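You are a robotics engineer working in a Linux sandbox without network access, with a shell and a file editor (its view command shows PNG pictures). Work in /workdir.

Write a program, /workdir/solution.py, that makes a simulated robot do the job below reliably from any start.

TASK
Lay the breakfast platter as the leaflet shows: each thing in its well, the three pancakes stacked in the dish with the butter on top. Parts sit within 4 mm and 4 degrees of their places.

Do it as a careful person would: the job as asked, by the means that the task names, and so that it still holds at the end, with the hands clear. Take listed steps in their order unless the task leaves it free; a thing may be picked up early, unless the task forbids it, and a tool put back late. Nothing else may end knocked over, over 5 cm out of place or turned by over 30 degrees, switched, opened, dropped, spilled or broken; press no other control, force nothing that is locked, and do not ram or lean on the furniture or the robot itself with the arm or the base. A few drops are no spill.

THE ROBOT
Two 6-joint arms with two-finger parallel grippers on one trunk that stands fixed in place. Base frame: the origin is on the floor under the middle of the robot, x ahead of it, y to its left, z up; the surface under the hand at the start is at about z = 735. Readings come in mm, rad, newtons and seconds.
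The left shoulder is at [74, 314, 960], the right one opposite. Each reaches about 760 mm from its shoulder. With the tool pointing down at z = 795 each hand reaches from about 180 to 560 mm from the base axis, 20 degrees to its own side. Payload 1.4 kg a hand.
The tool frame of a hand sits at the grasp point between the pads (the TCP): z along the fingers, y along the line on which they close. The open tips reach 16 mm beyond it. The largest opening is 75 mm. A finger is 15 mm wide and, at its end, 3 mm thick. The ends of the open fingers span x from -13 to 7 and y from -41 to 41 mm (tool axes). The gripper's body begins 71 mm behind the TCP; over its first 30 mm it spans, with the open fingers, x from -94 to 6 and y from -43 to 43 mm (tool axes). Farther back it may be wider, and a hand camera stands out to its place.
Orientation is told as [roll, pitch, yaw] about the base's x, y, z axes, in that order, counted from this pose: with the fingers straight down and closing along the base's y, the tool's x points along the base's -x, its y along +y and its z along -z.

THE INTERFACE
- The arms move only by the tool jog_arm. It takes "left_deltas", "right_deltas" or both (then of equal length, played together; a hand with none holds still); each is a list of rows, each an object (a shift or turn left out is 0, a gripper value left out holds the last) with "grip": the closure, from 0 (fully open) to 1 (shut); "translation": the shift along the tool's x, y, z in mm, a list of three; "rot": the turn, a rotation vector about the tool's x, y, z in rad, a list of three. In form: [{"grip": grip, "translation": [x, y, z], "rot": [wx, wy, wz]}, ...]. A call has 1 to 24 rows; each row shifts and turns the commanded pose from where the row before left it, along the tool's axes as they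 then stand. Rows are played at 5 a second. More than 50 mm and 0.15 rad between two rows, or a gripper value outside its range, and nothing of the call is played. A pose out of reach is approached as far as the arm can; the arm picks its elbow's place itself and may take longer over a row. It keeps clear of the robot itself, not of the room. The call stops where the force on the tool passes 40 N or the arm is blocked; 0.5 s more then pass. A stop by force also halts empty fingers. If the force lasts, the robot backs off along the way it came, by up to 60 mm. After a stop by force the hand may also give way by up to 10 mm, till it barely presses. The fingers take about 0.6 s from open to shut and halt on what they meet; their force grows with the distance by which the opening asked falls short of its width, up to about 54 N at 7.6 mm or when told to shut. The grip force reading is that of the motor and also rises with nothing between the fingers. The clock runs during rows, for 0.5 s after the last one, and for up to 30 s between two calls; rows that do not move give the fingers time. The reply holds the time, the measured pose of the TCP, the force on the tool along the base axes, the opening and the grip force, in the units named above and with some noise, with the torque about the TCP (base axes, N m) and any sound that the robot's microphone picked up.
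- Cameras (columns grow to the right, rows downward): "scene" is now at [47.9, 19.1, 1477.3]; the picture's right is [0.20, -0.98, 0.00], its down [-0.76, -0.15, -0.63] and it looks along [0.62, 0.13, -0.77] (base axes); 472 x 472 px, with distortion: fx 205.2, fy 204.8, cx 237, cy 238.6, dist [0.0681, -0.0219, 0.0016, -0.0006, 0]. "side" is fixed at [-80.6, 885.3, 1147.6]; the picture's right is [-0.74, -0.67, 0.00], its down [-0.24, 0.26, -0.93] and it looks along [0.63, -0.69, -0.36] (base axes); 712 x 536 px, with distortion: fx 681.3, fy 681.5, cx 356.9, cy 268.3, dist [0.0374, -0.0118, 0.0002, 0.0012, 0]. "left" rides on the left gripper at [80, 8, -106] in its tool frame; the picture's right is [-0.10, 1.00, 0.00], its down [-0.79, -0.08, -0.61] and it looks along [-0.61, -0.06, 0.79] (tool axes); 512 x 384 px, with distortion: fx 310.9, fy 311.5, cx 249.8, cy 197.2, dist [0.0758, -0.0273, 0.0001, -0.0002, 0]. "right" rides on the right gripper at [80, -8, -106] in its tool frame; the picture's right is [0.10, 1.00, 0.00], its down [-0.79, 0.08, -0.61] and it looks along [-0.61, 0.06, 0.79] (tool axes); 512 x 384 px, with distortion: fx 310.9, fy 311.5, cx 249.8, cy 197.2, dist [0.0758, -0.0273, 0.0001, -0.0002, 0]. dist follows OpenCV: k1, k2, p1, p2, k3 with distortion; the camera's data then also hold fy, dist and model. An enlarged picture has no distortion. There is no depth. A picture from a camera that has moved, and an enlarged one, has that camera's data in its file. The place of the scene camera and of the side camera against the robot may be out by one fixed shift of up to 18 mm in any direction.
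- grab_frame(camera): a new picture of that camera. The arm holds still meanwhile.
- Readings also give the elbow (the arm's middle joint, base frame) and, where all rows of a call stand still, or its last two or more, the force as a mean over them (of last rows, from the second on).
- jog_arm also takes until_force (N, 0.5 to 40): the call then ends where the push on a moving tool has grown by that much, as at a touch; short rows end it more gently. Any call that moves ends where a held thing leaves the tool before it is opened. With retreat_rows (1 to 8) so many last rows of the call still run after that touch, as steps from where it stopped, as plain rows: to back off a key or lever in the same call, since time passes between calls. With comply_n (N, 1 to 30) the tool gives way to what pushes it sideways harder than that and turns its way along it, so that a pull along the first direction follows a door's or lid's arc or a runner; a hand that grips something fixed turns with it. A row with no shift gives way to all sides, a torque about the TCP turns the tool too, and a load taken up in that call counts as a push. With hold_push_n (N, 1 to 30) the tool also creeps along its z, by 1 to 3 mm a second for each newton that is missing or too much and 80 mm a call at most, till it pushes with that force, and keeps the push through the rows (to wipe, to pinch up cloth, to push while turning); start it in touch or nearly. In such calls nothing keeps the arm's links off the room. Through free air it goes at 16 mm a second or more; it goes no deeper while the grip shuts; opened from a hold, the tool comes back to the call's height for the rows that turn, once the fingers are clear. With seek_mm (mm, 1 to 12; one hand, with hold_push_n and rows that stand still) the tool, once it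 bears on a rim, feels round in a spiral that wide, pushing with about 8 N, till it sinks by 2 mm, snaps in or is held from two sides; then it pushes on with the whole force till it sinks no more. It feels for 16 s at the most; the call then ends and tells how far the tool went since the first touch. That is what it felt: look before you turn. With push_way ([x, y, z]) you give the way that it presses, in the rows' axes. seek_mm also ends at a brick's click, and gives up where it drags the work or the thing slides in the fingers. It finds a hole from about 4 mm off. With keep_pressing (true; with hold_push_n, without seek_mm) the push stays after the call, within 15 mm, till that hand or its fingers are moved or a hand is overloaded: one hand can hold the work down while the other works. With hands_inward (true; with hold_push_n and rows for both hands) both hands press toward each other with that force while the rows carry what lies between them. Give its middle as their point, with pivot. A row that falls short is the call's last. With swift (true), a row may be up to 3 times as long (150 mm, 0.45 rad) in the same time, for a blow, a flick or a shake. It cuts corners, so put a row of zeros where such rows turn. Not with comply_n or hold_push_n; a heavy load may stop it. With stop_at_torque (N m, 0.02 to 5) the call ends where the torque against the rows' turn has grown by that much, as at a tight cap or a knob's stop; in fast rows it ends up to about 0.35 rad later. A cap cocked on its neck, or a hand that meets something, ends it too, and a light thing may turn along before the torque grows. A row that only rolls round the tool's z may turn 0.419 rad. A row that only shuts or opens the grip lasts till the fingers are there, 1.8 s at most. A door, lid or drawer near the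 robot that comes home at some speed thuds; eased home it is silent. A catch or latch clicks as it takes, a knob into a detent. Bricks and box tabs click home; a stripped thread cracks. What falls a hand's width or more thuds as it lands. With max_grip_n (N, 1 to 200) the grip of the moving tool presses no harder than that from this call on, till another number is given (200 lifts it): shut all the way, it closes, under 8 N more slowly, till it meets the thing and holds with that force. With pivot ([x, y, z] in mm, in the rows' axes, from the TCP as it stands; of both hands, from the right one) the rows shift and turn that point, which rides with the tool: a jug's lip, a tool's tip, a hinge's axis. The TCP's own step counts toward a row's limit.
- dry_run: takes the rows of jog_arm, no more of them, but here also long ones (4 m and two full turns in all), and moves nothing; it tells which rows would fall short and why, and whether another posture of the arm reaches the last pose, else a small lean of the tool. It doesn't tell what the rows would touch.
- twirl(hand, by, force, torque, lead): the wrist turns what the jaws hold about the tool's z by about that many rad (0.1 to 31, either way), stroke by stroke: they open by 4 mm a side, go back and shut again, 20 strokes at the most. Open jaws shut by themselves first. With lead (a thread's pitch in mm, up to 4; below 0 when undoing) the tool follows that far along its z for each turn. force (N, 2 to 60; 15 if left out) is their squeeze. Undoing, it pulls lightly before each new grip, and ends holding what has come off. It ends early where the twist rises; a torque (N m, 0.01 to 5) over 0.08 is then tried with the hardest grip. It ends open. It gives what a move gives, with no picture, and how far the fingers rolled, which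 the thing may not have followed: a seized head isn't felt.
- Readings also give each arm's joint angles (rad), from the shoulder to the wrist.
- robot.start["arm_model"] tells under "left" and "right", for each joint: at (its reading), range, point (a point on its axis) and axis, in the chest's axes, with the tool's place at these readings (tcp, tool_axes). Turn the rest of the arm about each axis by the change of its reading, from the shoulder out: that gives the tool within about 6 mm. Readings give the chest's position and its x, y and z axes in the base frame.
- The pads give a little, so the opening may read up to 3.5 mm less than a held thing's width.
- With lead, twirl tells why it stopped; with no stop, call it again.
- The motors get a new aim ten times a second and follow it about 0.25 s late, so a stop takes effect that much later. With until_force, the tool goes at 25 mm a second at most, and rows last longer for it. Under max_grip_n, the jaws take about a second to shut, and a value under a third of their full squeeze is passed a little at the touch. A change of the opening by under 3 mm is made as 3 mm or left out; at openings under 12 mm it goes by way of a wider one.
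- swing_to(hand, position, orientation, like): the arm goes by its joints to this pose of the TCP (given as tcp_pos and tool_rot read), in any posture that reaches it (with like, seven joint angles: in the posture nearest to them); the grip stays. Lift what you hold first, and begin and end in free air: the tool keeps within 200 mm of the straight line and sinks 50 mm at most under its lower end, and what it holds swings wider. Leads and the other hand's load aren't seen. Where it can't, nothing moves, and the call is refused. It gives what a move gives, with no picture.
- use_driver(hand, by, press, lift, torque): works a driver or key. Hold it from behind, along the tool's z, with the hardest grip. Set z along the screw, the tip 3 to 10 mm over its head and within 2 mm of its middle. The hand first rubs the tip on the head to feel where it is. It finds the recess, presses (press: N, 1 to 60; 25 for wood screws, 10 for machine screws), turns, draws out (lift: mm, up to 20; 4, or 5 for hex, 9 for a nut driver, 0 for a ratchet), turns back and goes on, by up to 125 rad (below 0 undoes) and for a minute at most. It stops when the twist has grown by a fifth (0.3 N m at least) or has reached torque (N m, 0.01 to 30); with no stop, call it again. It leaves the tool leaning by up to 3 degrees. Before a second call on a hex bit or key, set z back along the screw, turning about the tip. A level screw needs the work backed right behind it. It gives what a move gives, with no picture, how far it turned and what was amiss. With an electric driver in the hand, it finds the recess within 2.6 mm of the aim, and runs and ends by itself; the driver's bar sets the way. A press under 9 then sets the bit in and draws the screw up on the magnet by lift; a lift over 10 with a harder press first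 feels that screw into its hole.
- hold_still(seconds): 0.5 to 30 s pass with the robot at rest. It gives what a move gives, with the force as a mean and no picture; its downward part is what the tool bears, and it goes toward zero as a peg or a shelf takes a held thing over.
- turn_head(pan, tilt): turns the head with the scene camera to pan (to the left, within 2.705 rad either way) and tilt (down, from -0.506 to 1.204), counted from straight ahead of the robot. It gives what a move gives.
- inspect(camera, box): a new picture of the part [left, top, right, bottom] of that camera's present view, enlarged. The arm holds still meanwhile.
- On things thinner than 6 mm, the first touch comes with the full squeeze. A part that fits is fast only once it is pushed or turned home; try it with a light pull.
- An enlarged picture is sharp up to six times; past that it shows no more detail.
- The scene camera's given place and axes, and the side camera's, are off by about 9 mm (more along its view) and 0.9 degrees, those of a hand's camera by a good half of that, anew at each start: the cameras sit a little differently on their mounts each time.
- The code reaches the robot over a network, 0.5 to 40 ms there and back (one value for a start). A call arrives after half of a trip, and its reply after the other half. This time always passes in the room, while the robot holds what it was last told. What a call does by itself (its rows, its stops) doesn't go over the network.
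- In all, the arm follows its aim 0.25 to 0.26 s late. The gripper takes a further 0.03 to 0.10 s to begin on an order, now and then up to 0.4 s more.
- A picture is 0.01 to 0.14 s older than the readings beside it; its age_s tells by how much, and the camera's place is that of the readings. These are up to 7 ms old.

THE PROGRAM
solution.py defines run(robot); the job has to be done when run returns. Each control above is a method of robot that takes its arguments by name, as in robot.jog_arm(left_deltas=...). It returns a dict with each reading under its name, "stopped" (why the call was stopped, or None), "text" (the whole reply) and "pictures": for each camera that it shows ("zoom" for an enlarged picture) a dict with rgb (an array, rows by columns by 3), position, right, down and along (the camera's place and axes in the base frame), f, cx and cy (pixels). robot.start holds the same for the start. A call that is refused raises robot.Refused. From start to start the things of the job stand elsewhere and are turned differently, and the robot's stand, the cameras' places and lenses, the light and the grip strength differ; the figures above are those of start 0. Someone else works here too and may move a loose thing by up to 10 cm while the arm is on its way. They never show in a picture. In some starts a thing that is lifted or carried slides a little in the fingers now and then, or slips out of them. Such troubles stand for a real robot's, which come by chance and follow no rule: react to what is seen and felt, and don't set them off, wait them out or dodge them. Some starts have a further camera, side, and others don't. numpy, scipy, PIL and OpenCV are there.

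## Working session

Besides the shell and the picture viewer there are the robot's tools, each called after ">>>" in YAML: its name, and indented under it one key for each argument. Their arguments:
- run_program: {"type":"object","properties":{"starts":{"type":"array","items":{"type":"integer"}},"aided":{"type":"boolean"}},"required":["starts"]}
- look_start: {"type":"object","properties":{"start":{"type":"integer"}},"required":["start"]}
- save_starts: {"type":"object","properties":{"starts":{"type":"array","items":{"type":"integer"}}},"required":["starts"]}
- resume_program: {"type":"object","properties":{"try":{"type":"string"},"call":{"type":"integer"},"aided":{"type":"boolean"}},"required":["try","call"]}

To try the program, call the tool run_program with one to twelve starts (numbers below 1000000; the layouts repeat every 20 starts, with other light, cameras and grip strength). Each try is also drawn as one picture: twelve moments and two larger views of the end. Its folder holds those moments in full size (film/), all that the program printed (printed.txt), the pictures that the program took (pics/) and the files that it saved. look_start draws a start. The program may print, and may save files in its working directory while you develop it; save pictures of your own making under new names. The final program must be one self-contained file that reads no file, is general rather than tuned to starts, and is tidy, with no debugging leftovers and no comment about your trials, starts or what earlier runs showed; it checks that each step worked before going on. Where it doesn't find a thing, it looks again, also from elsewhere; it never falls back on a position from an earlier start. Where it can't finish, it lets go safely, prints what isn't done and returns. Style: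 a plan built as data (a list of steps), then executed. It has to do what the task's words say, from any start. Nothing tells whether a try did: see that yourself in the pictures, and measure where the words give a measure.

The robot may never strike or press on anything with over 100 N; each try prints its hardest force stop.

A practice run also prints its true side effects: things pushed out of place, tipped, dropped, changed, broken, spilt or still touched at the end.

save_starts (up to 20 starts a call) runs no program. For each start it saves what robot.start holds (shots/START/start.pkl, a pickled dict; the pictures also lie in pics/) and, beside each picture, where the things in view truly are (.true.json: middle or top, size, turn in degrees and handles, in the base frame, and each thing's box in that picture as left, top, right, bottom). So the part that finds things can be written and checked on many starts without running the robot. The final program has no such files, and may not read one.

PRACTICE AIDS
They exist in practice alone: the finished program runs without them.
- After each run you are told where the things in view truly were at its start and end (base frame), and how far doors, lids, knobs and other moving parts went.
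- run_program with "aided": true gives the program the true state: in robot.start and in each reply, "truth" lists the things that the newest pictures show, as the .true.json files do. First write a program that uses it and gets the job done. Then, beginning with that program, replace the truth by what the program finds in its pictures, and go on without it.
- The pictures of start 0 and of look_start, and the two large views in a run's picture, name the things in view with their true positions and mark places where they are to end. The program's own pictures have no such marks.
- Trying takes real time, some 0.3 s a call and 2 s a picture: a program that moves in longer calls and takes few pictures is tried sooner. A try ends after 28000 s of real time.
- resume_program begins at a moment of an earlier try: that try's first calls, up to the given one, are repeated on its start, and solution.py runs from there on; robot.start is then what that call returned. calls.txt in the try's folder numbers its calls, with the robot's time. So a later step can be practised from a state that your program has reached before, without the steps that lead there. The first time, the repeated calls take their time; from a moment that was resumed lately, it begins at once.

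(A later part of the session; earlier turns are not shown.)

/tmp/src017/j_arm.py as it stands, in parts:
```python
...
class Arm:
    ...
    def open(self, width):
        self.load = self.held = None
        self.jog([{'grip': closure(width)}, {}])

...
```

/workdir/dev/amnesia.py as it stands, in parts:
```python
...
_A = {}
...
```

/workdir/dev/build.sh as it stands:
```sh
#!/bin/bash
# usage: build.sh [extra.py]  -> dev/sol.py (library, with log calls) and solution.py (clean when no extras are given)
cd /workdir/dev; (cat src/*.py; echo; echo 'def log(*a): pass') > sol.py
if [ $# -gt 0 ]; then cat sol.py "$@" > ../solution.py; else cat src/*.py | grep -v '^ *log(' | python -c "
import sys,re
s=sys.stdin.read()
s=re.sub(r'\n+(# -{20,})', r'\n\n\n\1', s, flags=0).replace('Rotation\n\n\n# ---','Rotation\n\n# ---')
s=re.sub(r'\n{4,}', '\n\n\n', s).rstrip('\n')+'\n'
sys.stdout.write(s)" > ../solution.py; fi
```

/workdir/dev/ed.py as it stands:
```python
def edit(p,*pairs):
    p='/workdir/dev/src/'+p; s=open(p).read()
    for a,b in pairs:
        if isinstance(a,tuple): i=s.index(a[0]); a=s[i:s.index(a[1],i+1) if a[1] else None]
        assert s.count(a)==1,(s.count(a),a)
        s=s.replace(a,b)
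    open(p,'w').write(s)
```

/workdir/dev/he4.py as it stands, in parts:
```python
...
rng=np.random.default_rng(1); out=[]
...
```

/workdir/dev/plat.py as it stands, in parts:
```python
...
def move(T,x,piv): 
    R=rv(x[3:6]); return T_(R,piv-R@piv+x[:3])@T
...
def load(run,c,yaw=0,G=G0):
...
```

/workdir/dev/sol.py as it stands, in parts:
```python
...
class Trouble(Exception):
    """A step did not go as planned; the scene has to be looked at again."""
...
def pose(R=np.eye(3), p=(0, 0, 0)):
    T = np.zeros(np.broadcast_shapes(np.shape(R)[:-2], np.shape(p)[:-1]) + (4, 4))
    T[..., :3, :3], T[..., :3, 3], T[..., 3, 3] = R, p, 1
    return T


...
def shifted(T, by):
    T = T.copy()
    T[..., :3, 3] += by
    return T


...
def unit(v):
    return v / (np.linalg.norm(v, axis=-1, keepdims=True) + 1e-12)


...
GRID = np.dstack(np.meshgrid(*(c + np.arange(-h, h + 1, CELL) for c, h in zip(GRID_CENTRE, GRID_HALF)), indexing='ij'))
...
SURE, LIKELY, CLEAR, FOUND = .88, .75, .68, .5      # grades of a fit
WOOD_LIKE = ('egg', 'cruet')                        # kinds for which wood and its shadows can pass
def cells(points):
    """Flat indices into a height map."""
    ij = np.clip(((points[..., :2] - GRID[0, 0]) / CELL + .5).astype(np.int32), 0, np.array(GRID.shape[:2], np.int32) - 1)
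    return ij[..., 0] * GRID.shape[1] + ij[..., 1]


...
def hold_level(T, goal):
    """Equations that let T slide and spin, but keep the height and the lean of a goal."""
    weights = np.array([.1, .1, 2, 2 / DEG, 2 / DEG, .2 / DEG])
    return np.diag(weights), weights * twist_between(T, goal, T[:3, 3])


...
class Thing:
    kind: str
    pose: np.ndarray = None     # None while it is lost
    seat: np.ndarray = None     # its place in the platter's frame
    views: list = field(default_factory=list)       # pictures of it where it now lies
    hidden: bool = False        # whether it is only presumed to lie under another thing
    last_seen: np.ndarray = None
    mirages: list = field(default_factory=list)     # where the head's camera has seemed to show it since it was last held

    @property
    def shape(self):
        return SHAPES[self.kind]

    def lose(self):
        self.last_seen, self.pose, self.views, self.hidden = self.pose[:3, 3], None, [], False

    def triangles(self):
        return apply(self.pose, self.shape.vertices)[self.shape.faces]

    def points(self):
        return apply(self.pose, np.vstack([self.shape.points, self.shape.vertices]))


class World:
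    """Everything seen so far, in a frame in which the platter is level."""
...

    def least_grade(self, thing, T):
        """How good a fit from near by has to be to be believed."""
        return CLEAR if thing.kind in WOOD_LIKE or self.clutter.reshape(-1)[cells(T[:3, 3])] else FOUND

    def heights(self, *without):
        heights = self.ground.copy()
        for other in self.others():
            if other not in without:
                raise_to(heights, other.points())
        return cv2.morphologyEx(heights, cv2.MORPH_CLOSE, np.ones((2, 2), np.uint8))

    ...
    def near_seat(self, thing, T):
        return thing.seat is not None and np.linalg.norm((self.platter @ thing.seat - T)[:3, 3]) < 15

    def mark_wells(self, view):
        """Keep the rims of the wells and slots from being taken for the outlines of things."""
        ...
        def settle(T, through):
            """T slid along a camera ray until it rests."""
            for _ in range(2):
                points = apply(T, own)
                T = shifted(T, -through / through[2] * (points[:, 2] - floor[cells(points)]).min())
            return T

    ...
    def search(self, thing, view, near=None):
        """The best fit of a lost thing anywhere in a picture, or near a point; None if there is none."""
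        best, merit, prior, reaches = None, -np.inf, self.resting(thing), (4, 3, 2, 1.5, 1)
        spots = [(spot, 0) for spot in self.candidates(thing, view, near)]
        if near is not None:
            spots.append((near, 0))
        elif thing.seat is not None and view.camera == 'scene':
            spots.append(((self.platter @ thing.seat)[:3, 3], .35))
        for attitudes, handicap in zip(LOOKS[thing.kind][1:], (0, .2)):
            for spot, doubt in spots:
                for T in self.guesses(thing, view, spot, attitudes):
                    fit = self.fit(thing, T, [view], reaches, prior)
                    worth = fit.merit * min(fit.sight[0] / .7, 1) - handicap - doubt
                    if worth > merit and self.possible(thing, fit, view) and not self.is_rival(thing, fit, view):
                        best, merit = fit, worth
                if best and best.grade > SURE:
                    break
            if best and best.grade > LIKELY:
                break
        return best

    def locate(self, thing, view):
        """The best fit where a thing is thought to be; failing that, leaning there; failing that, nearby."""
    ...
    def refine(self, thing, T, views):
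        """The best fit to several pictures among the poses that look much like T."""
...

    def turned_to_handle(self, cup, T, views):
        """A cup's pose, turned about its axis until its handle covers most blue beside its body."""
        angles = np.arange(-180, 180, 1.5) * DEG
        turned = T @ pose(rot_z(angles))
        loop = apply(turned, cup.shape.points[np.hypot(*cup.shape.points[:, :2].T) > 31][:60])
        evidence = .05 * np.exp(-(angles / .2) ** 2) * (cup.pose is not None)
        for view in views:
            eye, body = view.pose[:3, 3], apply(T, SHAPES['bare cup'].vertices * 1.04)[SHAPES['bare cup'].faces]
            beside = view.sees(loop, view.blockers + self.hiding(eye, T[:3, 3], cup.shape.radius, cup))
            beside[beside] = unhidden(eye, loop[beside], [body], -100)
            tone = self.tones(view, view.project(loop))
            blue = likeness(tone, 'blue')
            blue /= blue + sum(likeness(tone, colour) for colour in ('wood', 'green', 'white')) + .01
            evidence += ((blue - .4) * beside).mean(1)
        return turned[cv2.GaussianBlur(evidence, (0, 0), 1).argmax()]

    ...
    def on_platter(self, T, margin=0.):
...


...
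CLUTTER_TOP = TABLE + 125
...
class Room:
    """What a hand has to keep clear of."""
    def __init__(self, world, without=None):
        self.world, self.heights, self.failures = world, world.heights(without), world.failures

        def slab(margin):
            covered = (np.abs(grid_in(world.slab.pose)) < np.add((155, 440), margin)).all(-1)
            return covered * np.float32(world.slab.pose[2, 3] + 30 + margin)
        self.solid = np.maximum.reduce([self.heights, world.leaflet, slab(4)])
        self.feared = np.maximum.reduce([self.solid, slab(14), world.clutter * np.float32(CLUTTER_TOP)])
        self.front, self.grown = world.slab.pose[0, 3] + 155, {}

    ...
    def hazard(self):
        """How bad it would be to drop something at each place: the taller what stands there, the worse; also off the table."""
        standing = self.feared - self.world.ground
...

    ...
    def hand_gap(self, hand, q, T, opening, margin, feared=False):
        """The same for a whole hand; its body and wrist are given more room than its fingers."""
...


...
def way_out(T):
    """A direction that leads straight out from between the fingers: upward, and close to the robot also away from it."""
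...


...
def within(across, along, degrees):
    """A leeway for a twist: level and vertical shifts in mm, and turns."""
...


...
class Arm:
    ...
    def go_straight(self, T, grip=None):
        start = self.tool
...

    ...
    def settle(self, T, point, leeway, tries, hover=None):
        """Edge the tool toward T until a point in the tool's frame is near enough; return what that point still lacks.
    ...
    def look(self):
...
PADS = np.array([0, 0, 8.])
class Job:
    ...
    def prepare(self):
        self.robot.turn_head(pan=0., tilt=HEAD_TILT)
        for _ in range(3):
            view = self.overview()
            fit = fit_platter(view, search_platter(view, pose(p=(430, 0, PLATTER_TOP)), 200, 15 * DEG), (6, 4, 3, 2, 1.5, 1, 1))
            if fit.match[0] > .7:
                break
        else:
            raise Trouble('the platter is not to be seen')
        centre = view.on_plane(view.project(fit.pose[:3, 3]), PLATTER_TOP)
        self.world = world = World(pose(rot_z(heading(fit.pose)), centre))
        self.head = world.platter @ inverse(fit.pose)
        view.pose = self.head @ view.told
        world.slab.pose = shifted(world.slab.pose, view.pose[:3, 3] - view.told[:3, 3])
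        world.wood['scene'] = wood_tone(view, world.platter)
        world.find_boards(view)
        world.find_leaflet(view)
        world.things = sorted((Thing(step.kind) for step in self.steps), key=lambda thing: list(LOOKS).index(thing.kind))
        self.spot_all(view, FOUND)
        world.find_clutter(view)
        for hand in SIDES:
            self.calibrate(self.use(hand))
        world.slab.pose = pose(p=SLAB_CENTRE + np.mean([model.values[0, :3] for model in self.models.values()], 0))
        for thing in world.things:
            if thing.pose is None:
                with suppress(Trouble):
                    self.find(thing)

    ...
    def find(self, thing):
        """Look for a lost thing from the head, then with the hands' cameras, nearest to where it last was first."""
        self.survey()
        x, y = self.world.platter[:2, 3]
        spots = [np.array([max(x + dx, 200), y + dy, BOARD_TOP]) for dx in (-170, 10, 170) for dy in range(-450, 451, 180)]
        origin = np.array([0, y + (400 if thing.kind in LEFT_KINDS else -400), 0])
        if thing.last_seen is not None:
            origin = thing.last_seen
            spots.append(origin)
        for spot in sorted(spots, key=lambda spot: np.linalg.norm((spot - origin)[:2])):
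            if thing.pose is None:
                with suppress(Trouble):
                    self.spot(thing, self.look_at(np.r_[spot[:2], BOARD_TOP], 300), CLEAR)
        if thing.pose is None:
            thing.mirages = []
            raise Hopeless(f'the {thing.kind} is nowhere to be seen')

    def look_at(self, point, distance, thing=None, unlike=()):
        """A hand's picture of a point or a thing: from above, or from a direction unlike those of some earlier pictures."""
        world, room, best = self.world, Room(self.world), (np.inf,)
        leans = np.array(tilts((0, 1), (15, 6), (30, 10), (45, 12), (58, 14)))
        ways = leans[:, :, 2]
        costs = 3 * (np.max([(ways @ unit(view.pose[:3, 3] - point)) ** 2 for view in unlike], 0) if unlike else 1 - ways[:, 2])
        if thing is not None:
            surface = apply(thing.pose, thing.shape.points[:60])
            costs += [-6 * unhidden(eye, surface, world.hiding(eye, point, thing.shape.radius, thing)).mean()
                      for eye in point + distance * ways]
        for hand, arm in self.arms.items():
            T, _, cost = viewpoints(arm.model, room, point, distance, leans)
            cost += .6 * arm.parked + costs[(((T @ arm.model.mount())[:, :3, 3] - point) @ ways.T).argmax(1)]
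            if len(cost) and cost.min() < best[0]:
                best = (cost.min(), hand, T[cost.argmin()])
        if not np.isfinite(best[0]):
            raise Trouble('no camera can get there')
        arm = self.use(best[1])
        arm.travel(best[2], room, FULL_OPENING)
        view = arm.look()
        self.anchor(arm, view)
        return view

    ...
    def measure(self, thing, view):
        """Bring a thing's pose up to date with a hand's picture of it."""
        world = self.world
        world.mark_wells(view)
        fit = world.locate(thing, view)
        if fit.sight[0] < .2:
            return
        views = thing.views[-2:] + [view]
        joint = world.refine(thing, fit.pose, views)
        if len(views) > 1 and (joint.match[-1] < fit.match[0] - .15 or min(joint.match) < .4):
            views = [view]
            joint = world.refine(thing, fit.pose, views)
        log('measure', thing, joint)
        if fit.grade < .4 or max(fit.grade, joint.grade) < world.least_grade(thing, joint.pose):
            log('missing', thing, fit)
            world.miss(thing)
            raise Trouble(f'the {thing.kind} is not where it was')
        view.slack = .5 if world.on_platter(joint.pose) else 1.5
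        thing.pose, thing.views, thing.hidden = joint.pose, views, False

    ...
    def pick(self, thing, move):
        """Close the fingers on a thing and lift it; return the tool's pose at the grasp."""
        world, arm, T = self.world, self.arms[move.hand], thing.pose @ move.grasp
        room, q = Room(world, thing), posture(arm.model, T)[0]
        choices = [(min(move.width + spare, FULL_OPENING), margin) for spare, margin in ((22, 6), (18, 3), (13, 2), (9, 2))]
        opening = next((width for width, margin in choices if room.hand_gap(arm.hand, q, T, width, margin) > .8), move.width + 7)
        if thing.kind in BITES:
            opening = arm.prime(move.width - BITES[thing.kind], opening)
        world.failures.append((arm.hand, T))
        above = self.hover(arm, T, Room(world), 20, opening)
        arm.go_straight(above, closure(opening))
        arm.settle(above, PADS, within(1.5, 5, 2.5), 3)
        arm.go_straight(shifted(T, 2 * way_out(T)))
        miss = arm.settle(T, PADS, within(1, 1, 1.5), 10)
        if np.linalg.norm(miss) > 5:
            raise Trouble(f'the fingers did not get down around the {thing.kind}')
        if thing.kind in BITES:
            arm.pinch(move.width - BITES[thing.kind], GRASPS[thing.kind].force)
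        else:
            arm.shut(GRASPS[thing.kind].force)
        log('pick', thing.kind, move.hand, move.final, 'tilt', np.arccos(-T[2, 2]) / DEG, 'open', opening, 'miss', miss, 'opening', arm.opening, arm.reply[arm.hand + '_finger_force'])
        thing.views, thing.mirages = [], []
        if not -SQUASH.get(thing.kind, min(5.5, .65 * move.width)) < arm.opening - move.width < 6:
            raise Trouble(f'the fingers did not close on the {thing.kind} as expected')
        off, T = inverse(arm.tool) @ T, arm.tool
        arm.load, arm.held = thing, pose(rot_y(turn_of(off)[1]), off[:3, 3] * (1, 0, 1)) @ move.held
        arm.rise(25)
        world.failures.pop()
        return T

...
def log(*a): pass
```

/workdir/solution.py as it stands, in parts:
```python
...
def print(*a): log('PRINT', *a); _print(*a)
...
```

View /workdir/pics/sp6.png

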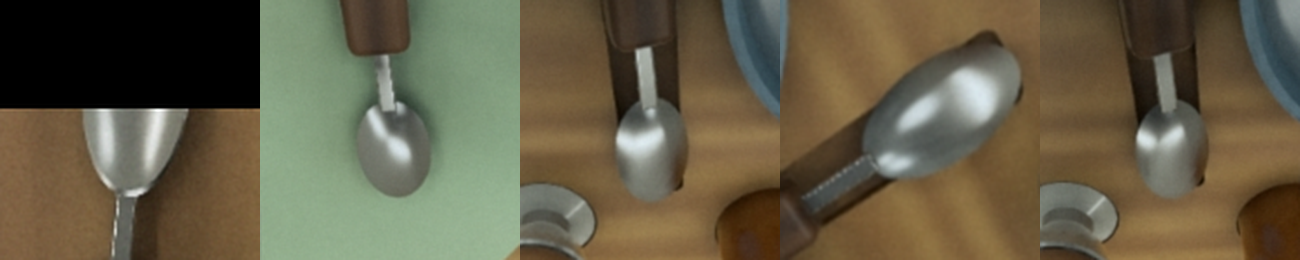

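```bash
cd /workdir/dev && grep -n 'last_seen\|least_grade\|\.lose()' src/*.py && python - <<'EOF'
from ed import edit
edit('g_world.py',
("    last_seen: np.ndarray = None\n","    lost_at: np.ndarray = None  # where it went missing, until a hand's camera has seen it again\n"),
("""        self.last_seen, self.pose, self.views, self.hidden = self.pose[:3, 3], None, [], False
""","""        self.lost_at = self.pose[:3, 3] if self.lost_at is None else self.lost_at
        self.pose, self.views, self.hidden = None, [], False

    def lost_near(self, points, distance):
        return self.lost_at is not None and np.linalg.norm(points[..., :2] - self.lost_at[:2], axis=-1) < distance
"""),
(('    def least_grade(self, thing, T):','    def heights('),'''    def least_grade(self, thing, fit):
        """How good a fit from near by has to be to be believed. Wood cannot pass for an egg where it hides the egg cup."""
        in_its_cup = thing.kind == 'egg' and self.near_seat(thing, fit.pose) and fit.colour > .45
        doubtful = thing.kind in WOOD_LIKE or self.clutter.reshape(-1)[cells(fit.pose[:3, 3])]
        return CLEAR if doubtful and not in_its_cup else FOUND

'''),
("""            spots.append(((self.platter @ thing.seat)[:3, 3], .35))
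""","""            seat = (self.platter @ thing.seat)[:3, 3]
            spots.append((seat, .1 if thing.lost_near(seat, 40) else .35))
"""),
('''    def turned_to_handle(self''','''    def shows_gone(self, thing, view):
        """Whether a hand's picture shows that a thing has left the spot where it was measured."""
        self.mark_wells(view)
        fit = self.fit(thing, thing.pose, [view], (5, 3, 2, 1.5, 1), lambda T: hold_level(T, thing.pose), fussy=.4)
        log('last look', thing, fit, fit.colour, (fit.pose - thing.pose)[:3, 3])
        return fit.sight[0] > .3 and (fit.grade < .4 or np.linalg.norm((fit.pose - thing.pose)[:2, 3]) > 7)

    def turned_to_handle(self'''),
)
edit('i_planner.py',
("""        self.front, self.grown =""","""        for thing in world.things:
            if thing.lost_at is not None:       # it may stand on anything near there
                self.feared = np.maximum(self.feared, thing.lost_near(GRID, 70) * (world.heights(thing) + min(thing.shape.height, 90)))
        self.front, self.grown ="""))
edit('l_job.py',
("""        if thing.last_seen is not None:
            origin = thing.last_seen
""","""        if thing.lost_at is not None:
            origin = thing.lost_at
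"""),
("""        if not np.isfinite(best[0]):
            raise Trouble('no camera can get there')
""","""        if not np.isfinite(best[0]):
            if distance < 300:
                return self.look_at(point, distance + 40, thing, unlike)
            raise Trouble('no camera can get there')
"""),
("thing.pose, thing.views, thing.hidden = joint.pose, views, False","thing.pose, thing.views, thing.hidden, thing.lost_at = joint.pose, views, False, None"),
("""        arm.go_straight(shifted(T, 2 * way_out(T)))
        miss = arm.settle(T, PADS, within(1, 1, 1.5), 10)
""","""        if world.shows_gone(thing, arm.look()):
            raise Trouble(f'the {thing.kind} is no longer under the fingers')
        arm.go_straight(shifted(T, 2 * way_out(T)))
        held_up = arm.miss(T, PADS)[2] < -8     # then edging on would only press harder on what is in the way
        miss = arm.settle(T, PADS, within(1, 1, 1.5), 0 if held_up else 10)
"""),
("thing.views, thing.mirages = [], []\n","thing.views, thing.mirages, thing.lost_at = [], [], None\n"),
)
EOF
bash build.sh; awk 'length>130' ../solution.py; python - <<'EOF'
import sys; sys.path.insert(0,'/workdir/dev')
from sol import *
w=World(pose(p=(400,0,750.))); t=Thing('egg',pose(p=(450,-100,800.))); w.things=[t]; t.lose(); r=Room(w); print(r.feared.dtype, r.feared.reshape(-1)[cells(np.array([450,-100,0.]))], type(t.shape.height))
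EOF
```

```text
src/g_world.py:101:    last_seen: np.ndarray = None
src/g_world.py:109:        self.last_seen, self.pose, self.views, self.hidden = self.pose[:3, 3], None, [], False
src/g_world.py:168:            thing.lose()
src/g_world.py:170:    def least_grade(self, thing, T):
src/j_arm.py:71:            self.load.lose()
src/l_job.py:114:    def spot(self, thing, view, least_grade):
src/l_job.py:122:        if fit is not None and fit.grade > least_grade:
src/l_job.py:130:    def spot_all(self, view, least_grade):
src/l_job.py:133:                self.spot(thing, view, least_grade)
src/l_job.py:161:        if thing.last_seen is not None:
src/l_job.py:162:            origin = thing.last_seen
src/l_job.py:239:        if fit.grade < .4 or max(fit.grade, joint.grade) < world.least_grade(thing, joint.pose):
src/l_job.py:537:            thing.lose()
                self.feared = np.maximum(self.feared, thing.lost_near(GRID, 70) * (world.heights(thing) + min(thing.shape.height, 90)))
float64 804.2 <class 'numpy.float64'>
```

```bash
cd /workdir/dev && python - <<'EOF'
from ed import edit
edit('i_planner.py',
(("        self.feared = np.maximum.reduce([self.solid, slab(14)","        self.front, self.grown ="),
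"""        strays = [thing.lost_near(GRID, 70) * (world.heights(thing) + np.float32(min(thing.shape.height, 90)))
                  for thing in world.things if thing.lost_at is not None]       # a lost thing may stand on anything nearby
        self.feared = np.maximum.reduce([self.solid, slab(14), world.clutter * np.float32(CLUTTER_TOP), *strays])
"""))
edit('l_job.py',("world.least_grade(thing, joint.pose)","world.least_grade(thing, joint)"))
EOF
cat > mover.py <<'EOF'

# ---- dev: aim beside a thing, as if it had been moved after the last measurement
_M = {}
_init2 = Job.__init__
def _ji2(s, robot):
    _init2(s, robot); rng = _A['rng']
    _M['todo'] = [('pancake', True), ('pancake', False), (str(rng.choice(['butter', 'egg', 'cup', 'fork', 'pot', 'lid'])), True)]
    _A['edge'] = set()
Job.__init__ = _ji2
_pick, _gone = Job.pick, World.shows_gone
def _pk(s, thing, move):
    for item in _M['todo']:
        if item[0] == thing.kind and not s.world.on_platter(thing.pose):
            _M['todo'].remove(item); T = thing.pose @ move.grasp; rng = _A['rng']
            d = unit(T[:3, 1] * (1, 1, 0)) * rng.choice([-1, 1]) * (move.width / 2 + rng.uniform(0, 25))
            if Room(s.world, thing).hand_gap(move.hand, s.arms[move.hand].q, shifted(T, d), 75, 2) < 0: d = -d
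            thing.pose = shifted(thing.pose, d); thing.views = []; print('practice: moved', item, d)
            if not item[1]: World.shows_gone = lambda *a: _gone(*a) and False
            break
    try: return _pick(s, thing, move)
    finally: World.shows_gone = _gone
Job.pick = _pk
EOF
bash build.sh; awk 'length>130' ../solution.py; cp ../solution.py clean063.py; bash build.sh hook.py amnesia.py mover.py; python - <<'EOF'
import sys; sys.path.insert(0,'/workdir/dev')
from sol import *
w=World(pose(p=(400,0,750.))); t=Thing('egg',pose(p=(450,-100,800.))); w.things=[t]; t.lose(); r=Room(w); print(r.feared.dtype, r.feared.reshape(-1)[cells(np.array([450,-100,0.]))], r.hazard.max())
import pickle
D=pickle.load(open('/tmp/d2_062_start160.pkl','rb'))
for tag,call,tr,w,th,v in D:
    for t in w.things: t.lost_at=t.last_seen if t.pose is None else None
    if tag=='spot' and th.kind=='egg':
        w.mark_wells(v); f=w.search(th,v); f=w.refine(th,f.pose,[v]); print(call,f.pose[:3,3],f.grade)
    if tag=='measure' and call in (794,944,440): 
        w.mark_wells(v); f=w.locate(th,v); print(call,f.grade,w.least_grade(th,f), w.shows_gone(th,v))
EOF
rm /tmp/d2_*
```

```text
float32 804.2 4.4000000953674325
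440 0.8436656855441856 0.5 False
628 [533.28561364 -11.85016919 785.1493894 ] 0.7879697379028919
635 [509.97674784 -12.06474943 811.29091497] 0.8081175451198607
794 0.6330073998518179 0.5 False
804 [535.64955025 -12.16543087 785.86435214] 0.8102998999650017
810 [524.88271681 -12.22425602 800.26901344] 0.8032709615642595
944 0.6970019333791442 0.5 False
```

>>> run_program:
  starts: [180,181,182,186,193,194]
  aided: true

```text
start 180: the program ran to its end; ended at 1739 s after 823 calls; force stops 0; side effects: none; picture: runs/063_start180/film.png
truly, at the start (base frame, mm): breakfast platter middle [465.0, 125.0, 742.0], turned -90.0 degrees; blue pancake dish middle [618.0, 548.0, 755.0], turned -99.0 degrees; mini pancake middle [324.0, 535.0, 755.0], turned -53.0 degrees; mini pancake middle [404.0, 396.0, 755.0], turned 53.0 degrees; mini pancake middle [305.0, 440.0, 755.0], turned -10.0 degrees; butter cube middle [603.0, 435.0, 750.0], turned 167.0 degrees; white egg cup middle [497.0, 367.0, 762.0], turned 127.0 degrees; boiled egg middle [613.0, 311.0, 755.0], turned 69.0 degrees; blue coffee cup middle [596.0, -161.0, 772.0], turned 1.0 degrees; corked syrup cruet middle [678.0, -249.0, 756.0], turned 97.0 degrees; white jam pot middle [515.0, -293.0, 763.0], turned -92.0 degrees; jam pot lid middle [369.0, -317.0, 756.0], turned -123.0 degrees; rolled red napkin middle [391.0, -112.0, 759.0], turned -92.0 degrees; dessert fork middle [388.0, -172.0, 751.0], turned -90.0 degrees; egg spoon middle [386.0, -227.0, 751.0], turned -94.0 degrees; wooden crank knob middle [560.0, -490.0, 753.0], turned -90.0 degrees
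truly, at the end (base frame, mm): breakfast platter middle [465.0, 125.0, 742.0], turned -90.0 degrees; blue pancake dish middle [425.0, 124.0, 758.0], turned -100.0 degrees; mini pancake middle [425.0, 124.0, 810.0], turned -63.0 degrees; mini pancake middle [425.0, 125.0, 763.0], turned 41.0 degrees; mini pancake middle [425.0, 124.0, 786.0], turned 105.0 degrees; butter cube middle [425.0, 126.0, 830.0], turned -180.0 degrees; white egg cup middle [528.0, -11.0, 764.0], turned 108.0 degrees; boiled egg middle [528.0, -11.0, 800.0], turned 108.0 degrees; blue coffee cup middle [401.0, -25.0, 774.0], turned -91.0 degrees; corked syrup cruet middle [539.0, 82.0, 790.0], turned 83.0 degrees; white jam pot middle [538.0, 166.0, 765.0], turned -27.0 degrees; jam pot lid middle [537.0, 166.0, 792.0], turned 123.0 degrees; rolled red napkin middle [443.0, 271.0, 761.0], turned -90.0 degrees; dessert fork middle [435.0, 219.0, 753.0], turned -90.0 degrees; egg spoon middle [437.0, 38.0, 753.0], turned -90.0 degrees; green prep board middle [445.0, 453.0, 746.0], turned -90.0 degrees
practice: moved ('pancake', True) [-10.1 -40.7   0. ]
pancake: the pancake is no longer under the fingers
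practice: moved ('pancake', False) [-31.6  38.1   0. ]
pancake: the fingers did not get down around the pancake
pancake: practice: forgotten
practice: moved ('butter', True) [ 5.4 23.  -0. ]
butter: the butter is no longer under the fingers
butter: practice: forgotten
egg: practice: forgotten
cup: practice: forgotten
The platter is laid.

start 181: the program ran to its end; ended at 1220 s after 568 calls; force stops 0; side effects: none; picture: runs/063_start181/film.png
truly, at the start (base frame, mm): breakfast platter middle [415.0, 25.0, 742.0], turned -90.0 degrees; blue pancake dish middle [497.0, 385.0, 756.0], turned -48.0 degrees; mini pancake middle [347.0, 433.0, 755.0], turned -93.0 degrees; mini pancake middle [336.0, 341.0, 755.0], turned -23.0 degrees; mini pancake middle [261.0, 487.0, 754.0], turned -85.0 degrees; butter cube middle [246.0, 271.0, 750.0], turned 105.0 degrees; white egg cup middle [431.0, 250.0, 762.0], turned 62.0 degrees; boiled egg middle [340.0, 221.0, 763.0], turned 46.0 degrees; blue coffee cup middle [515.0, -236.0, 772.0], turned -122.0 degrees; corked syrup cruet middle [390.0, -387.0, 788.0], turned 31.0 degrees; white jam pot middle [547.0, -414.0, 763.0], turned -60.0 degrees; jam pot lid middle [322.0, -392.0, 756.0], turned 85.0 degrees; rolled red napkin middle [341.0, -206.0, 759.0], turned -92.0 degrees; dessert fork middle [339.0, -266.0, 751.0], turned -90.0 degrees; egg spoon middle [337.0, -322.0, 751.0], turned -94.0 degrees; wooden crank knob middle [510.0, -590.0, 753.0], turned -90.0 degrees
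truly, at the end (base frame, mm): breakfast platter middle [415.0, 25.0, 742.0], turned -90.0 degrees; blue pancake dish middle [375.0, 25.0, 758.0], turned 162.0 degrees; mini pancake middle [372.0, 25.0, 786.0], turned 33.0 degrees; mini pancake middle [375.0, 25.0, 762.0], turned -52.0 degrees; mini pancake middle [373.0, 24.0, 810.0], turned 40.0 degrees; butter cube middle [374.0, 24.0, 829.0], turned 89.0 degrees; white egg cup middle [476.0, -109.0, 764.0], turned 20.0 degrees; boiled egg middle [476.0, -109.0, 800.0], turned 113.0 degrees; blue coffee cup middle [351.0, -125.0, 774.0], turned -90.0 degrees; corked syrup cruet middle [489.0, -17.0, 790.0], turned 71.0 degrees; white jam pot middle [489.0, 64.0, 765.0], turned 56.0 degrees; jam pot lid middle [489.0, 63.0, 792.0], turned -167.0 degrees; rolled red napkin middle [394.0, 169.0, 761.0], turned -90.0 degrees; dessert fork middle [385.0, 117.0, 753.0], turned -90.0 degrees; egg spoon middle [385.0, -63.0, 753.0], turned -91.0 degrees; green prep board middle [381.0, 357.0, 746.0], turned -93.0 degrees
practice: moved ('pancake', True) [-37.1   0.3   0. ]
pancake: the pancake is no longer under the fingers
practice: moved ('pancake', False) [-18.  -33.9  -0. ]
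pancake: the fingers did not get down around the pancake
butter: practice: forgotten
practice: moved ('pot', True) [16.1 19.6 -0. ]
egg: practice: forgotten
lid: practice: forgotten
cup: practice: forgotten
The platter is laid.

start 182: the program ran to its end; ended at 2200 s after 1014 calls; force stops 0; side effects: none; picture: runs/063_start182/film.png
truly, at the start (base frame, mm): breakfast platter middle [413.0, 66.0, 742.0], turned -90.0 degrees; blue pancake dish middle [489.0, 510.0, 756.0], turned 67.0 degrees; mini pancake middle [357.0, 477.0, 755.0], turned -90.0 degrees; mini pancake middle [350.0, 385.0, 755.0], turned -20.0 degrees; mini pancake middle [261.0, 503.0, 755.0], turned 27.0 degrees; butter cube middle [270.0, 368.0, 750.0], turned -80.0 degrees; white egg cup middle [458.0, 344.0, 762.0], turned -178.0 degrees; boiled egg middle [580.0, 197.0, 755.0], turned -79.0 degrees; blue coffee cup middle [511.0, -196.0, 772.0], turned 175.0 degrees; corked syrup cruet middle [469.0, -281.0, 788.0], turned -21.0 degrees; white jam pot middle [542.0, -358.0, 763.0], turned 86.0 degrees; jam pot lid middle [304.0, -361.0, 756.0], turned -66.0 degrees; rolled red napkin middle [297.0, -175.0, 759.0], turned -94.0 degrees; dessert fork middle [327.0, -227.0, 751.0], turned -88.0 degrees; egg spoon middle [327.0, -283.0, 751.0], turned -92.0 degrees; green prep board middle [389.0, -255.0, 739.0], turned -90.0 degrees
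truly, at the end (base frame, mm): breakfast platter middle [413.0, 66.0, 742.0], turned -90.0 degrees; blue pancake dish middle [373.0, 67.0, 758.0], turned 63.0 degrees; mini pancake middle [375.0, 67.0, 786.0], turned -112.0 degrees; mini pancake middle [372.0, 66.0, 763.0], turned 70.0 degrees; mini pancake middle [261.0, 502.0, 755.0], turned 27.0 degrees; butter cube middle [373.0, 66.0, 806.0], turned 90.0 degrees; white egg cup middle [475.0, -68.0, 764.0], turned -151.0 degrees; boiled egg middle [475.0, -68.0, 800.0], turned -151.0 degrees; blue coffee cup middle [350.0, -85.0, 774.0], turned -90.0 degrees; corked syrup cruet middle [486.0, 24.0, 790.0], turned -70.0 degrees; white jam pot middle [487.0, 106.0, 765.0], turned -178.0 degrees; jam pot lid middle [487.0, 105.0, 792.0], turned 34.0 degrees; rolled red napkin middle [391.0, 212.0, 762.0], turned -90.0 degrees; dessert fork middle [327.0, -227.0, 751.0], turned -88.0 degrees; egg spoon middle [384.0, -23.0, 753.0], turned -90.0 degrees; green prep board middle [395.0, 403.0, 746.0], turned -90.0 degrees
practice: moved ('pancake', True) [47.  18.6 -0. ]
pancake: the pancake is no longer under the fingers
practice: moved ('pancake', False) [22.3 22.4 -0. ]
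pancake: the fingers did not get down around the pancake
pancake: practice: forgotten
pancake: practice: forgotten
butter: the butter is no longer under the fingers
butter: the fingers find nothing to hold
butter: the fingers find nothing to hold
butter: the fingers find nothing to hold
butter: the butter is not where it was
pancake: the fingers find nothing to hold
pancake: the butter is not where it was
pancake: the butter is not where it was
pancake: the pancake is no longer under the fingers
egg cup: the left arm stopped: stopped in row 12 (left hand): the held thing left the tool; the commanded pose is now the measured one
butter: no way to move the butter
pancake: the pancake is no longer under the fingers
pancake: the fingers find nothing to hold
pancake: the butter is not where it was
pancake: the fingers find nothing to hold
pancake: the pancake is not where it was
egg: practice: forgotten
lid: practice: forgotten
Giving up: practice ends
Not in its place: pancake, butter, fork

start 186: the program ran to its end; ended at 1906 s after 889 calls; force stops 0; side effects: none; picture: runs/063_start186/film.png
truly, at the start (base frame, mm): breakfast platter middle [465.0, -25.0, 742.0], turned -90.0 degrees; blue pancake dish middle [601.0, 408.0, 756.0], turned 72.0 degrees; mini pancake middle [414.0, 379.0, 755.0], turned -93.0 degrees; mini pancake middle [400.0, 246.0, 755.0], turned 88.0 degrees; mini pancake middle [295.0, 219.0, 755.0], turned 85.0 degrees; butter cube middle [485.0, 366.0, 750.0], turned 164.0 degrees; white egg cup middle [476.0, 218.0, 762.0], turned -93.0 degrees; boiled egg middle [562.0, 219.0, 774.0], turned -93.0 degrees; blue coffee cup middle [600.0, -291.0, 772.0], turned 16.0 degrees; corked syrup cruet middle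 [567.0, -373.0, 788.0], turned -90.0 degrees; white jam pot middle [546.0, -450.0, 763.0], turned 120.0 degrees; jam pot lid middle [393.0, -454.0, 756.0], turned -25.0 degrees; rolled red napkin middle [399.0, -242.0, 759.0], turned 92.0 degrees; dessert fork middle [429.0, -299.0, 751.0], turned 87.0 degrees; egg spoon middle [383.0, -381.0, 751.0], turned -92.0 degrees; pump collar middle [560.0, 564.0, 744.0], turned -90.0 degrees
truly, at the end (base frame, mm): breakfast platter middle [465.0, -25.0, 742.0], turned -90.0 degrees; blue pancake dish middle [424.0, -25.0, 758.0], turned -17.0 degrees; mini pancake middle [422.0, -25.0, 810.0], turned 0.0 degrees; mini pancake middle [424.0, -24.0, 763.0], turned 92.0 degrees; mini pancake middle [424.0, -25.0, 787.0], turned 67.0 degrees; butter cube middle [424.0, -25.0, 830.0], turned 90.0 degrees; white egg cup middle [527.0, -159.0, 764.0], turned -81.0 degrees; boiled egg middle [527.0, -159.0, 800.0], turned 13.0 degrees; blue coffee cup middle [402.0, -175.0, 774.0], turned -89.0 degrees; corked syrup cruet middle [539.0, -66.0, 790.0], turned -51.0 degrees; white jam pot middle [537.0, 15.0, 765.0], turned -91.0 degrees; jam pot lid middle [537.0, 15.0, 792.0], turned 98.0 degrees; rolled red napkin middle [445.0, 121.0, 762.0], turned 90.0 degrees; dessert fork middle [435.0, 69.0, 753.0], turned -90.0 degrees; egg spoon middle [437.0, -114.0, 753.0], turned -90.0 degrees; green prep board middle [445.0, -353.0, 739.0], turned -90.0 degrees
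practice: moved ('pancake', True) [-34.4   0.6   0. ]
pancake: the pancake is no longer under the fingers
practice: moved ('pancake', False) [35.3 -3.8  0. ]
pancake: the fingers did not get down around the pancake
pancake: the fingers find nothing to hold
pancake: the pancake cannot be put there the way it is held
pancake: the pancake cannot be put there the way it is held
pancake: practice: forgotten
butter: practice: forgotten
egg cup: practice: forgotten
pot: the fingers did not get down around the pot
egg: practice: forgotten
practice: moved ('fork', True) [ -0.6 -11.8   0. ]
fork: the fork is no longer under the fingers
The platter is laid.

start 193: the program ran to its end; ended at 1786 s after 886 calls; force stops 0; side effects: none; picture: runs/063_start193/film.png
truly, at the start (base frame, mm): breakfast platter middle [515.0, 75.0, 742.0], turned -90.0 degrees; blue pancake dish middle [666.0, 456.0, 756.0], turned 16.0 degrees; mini pancake middle [483.0, 461.0, 755.0], turned -79.0 degrees; mini pancake middle [437.0, 305.0, 755.0], turned -103.0 degrees; mini pancake middle [392.0, 470.0, 755.0], turned 164.0 degrees; butter cube middle [463.0, 531.0, 747.0], turned -90.0 degrees; white egg cup middle [514.0, 365.0, 762.0], turned 17.0 degrees; boiled egg middle [652.0, 206.0, 754.0], turned 25.0 degrees; blue coffee cup middle [601.0, -186.0, 772.0], turned -117.0 degrees; corked syrup cruet middle [397.0, -347.0, 788.0], turned 85.0 degrees; white jam pot middle [671.0, -367.0, 760.0], turned -15.0 degrees; jam pot lid middle [494.0, -362.0, 756.0], turned 20.0 degrees; rolled red napkin middle [425.0, -170.0, 759.0], turned -87.0 degrees; dessert fork middle [428.0, -230.0, 751.0], turned -85.0 degrees; egg spoon middle [430.0, -286.0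, 751.0], turned -89.0 degrees; green prep board middle [495.0, 403.0, 746.0], turned -90.0 degrees
truly, at the end (base frame, mm): breakfast platter middle [515.0, 75.0, 742.0], turned -90.0 degrees; blue pancake dish middle [475.0, 75.0, 758.0], turned 8.0 degrees; mini pancake middle [475.0, 75.0, 787.0], turned 3.0 degrees; mini pancake middle [473.0, 73.0, 763.0], turned 35.0 degrees; mini pancake middle [475.0, 75.0, 811.0], turned -105.0 degrees; butter cube middle [476.0, 74.0, 830.0], turned 90.0 degrees; white egg cup middle [576.0, -59.0, 764.0], turned -108.0 degrees; boiled egg middle [576.0, -59.0, 801.0], turned 33.0 degrees; blue coffee cup middle [452.0, -76.0, 774.0], turned -90.0 degrees; corked syrup cruet middle [588.0, 32.0, 790.0], turned 55.0 degrees; white jam pot middle [588.0, 115.0, 765.0], turned -30.0 degrees; jam pot lid middle [587.0, 115.0, 792.0], turned 99.0 degrees; rolled red napkin middle [493.0, 220.0, 761.0], turned -90.0 degrees; dessert fork middle [485.0, 168.0, 753.0], turned -90.0 degrees; egg spoon middle [485.0, -14.0, 753.0], turned -91.0 degrees; green prep board middle [495.0, 403.0, 746.0], turned -90.0 degrees
practice: moved ('pancake', True) [-46.4   2.2  -0. ]
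pancake: the pancake is no longer under the fingers
practice: moved ('pancake', False) [-31.1  27.1  -0. ]
pancake: the fingers did not get down around the pancake
pancake: the pancake is not where it was
pancake: the pancake is not where it was
pancake: practice: forgotten
pot: practice: forgotten
egg: practice: forgotten
lid: practice: forgotten
practice: moved ('cup', True) [-28.8  42.8  -0. ]
cup: the cup is no longer under the fingers
The platter is laid.

start 194: the program ran to its end; ended at 1416 s after 658 calls; force stops 0; side effects: none; picture: runs/063_start194/film.png
truly, at the start (base frame, mm): breakfast platter middle [365.0, 25.0, 742.0], turned -90.0 degrees; blue pancake dish middle [460.0, 418.0, 756.0], turned -29.0 degrees; mini pancake middle [308.0, 429.0, 755.0], turned -90.0 degrees; mini pancake middle [252.0, 318.0, 755.0], turned 63.0 degrees; mini pancake middle [197.0, 431.0, 755.0], turned 103.0 degrees; butter cube middle [200.0, 250.0, 750.0], turned -172.0 degrees; white egg cup middle [377.0, 270.0, 762.0], turned -90.0 degrees; boiled egg middle [537.0, 235.0, 755.0], turned 110.0 degrees; blue coffee cup middle [466.0, -245.0, 772.0], turned -122.0 degrees; corked syrup cruet middle [342.0, -417.0, 788.0], turned 111.0 degrees; white jam pot middle [463.0, -424.0, 763.0], turned -157.0 degrees; jam pot lid middle [244.0, -415.0, 756.0], turned -1.0 degrees; rolled red napkin middle [319.0, -211.0, 759.0], turned 89.0 degrees; dessert fork middle [320.0, -281.0, 751.0], turned -88.0 degrees; egg spoon middle [287.0, -330.0, 751.0], turned -94.0 degrees; wooden crank knob middle [460.0, -590.0, 753.0], turned -90.0 degrees
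truly, at the end (base frame, mm): breakfast platter middle [365.0, 25.0, 742.0], turned -90.0 degrees; blue pancake dish middle [324.0, 26.0, 758.0], turned 109.0 degrees; mini pancake middle [324.0, 26.0, 787.0], turned -103.0 degrees; mini pancake middle [324.0, 25.0, 763.0], turned -174.0 degrees; mini pancake middle [325.0, 26.0, 811.0], turned 112.0 degrees; butter cube middle [324.0, 25.0, 830.0], turned -91.0 degrees; white egg cup middle [426.0, -109.0, 764.0], turned 164.0 degrees; boiled egg middle [426.0, -109.0, 800.0], turned 107.0 degrees; blue coffee cup middle [303.0, -127.0, 774.0], turned -91.0 degrees; corked syrup cruet middle [438.0, -18.0, 790.0], turned 101.0 degrees; white jam pot middle [439.0, 64.0, 765.0], turned -56.0 degrees; jam pot lid middle [439.0, 65.0, 792.0], turned 72.0 degrees; rolled red napkin middle [344.0, 170.0, 762.0], turned 90.0 degrees; dessert fork middle [335.0, 117.0, 753.0], turned -90.0 degrees; egg spoon middle [338.0, -65.0, 753.0], turned -90.0 degrees; green prep board middle [345.0, 354.0, 746.0], turned -90.0 degrees
practice: moved ('pancake', True) [43.7 21.9 -0. ]
pancake: the pancake is no longer under the fingers
practice: moved ('pancake', False) [44.7 -4.3  0. ]
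pancake: the fingers did not get down around the pancake
pancake: practice: forgotten
pancake: practice: forgotten
egg: practice: forgotten
practice: moved ('lid', True) [22.9 -0.9 -0. ]
lid: the lid is no longer under the fingers
napkin: practice: forgotten
spoon: the fingers did not get down around the spoon
The platter is laid.
```

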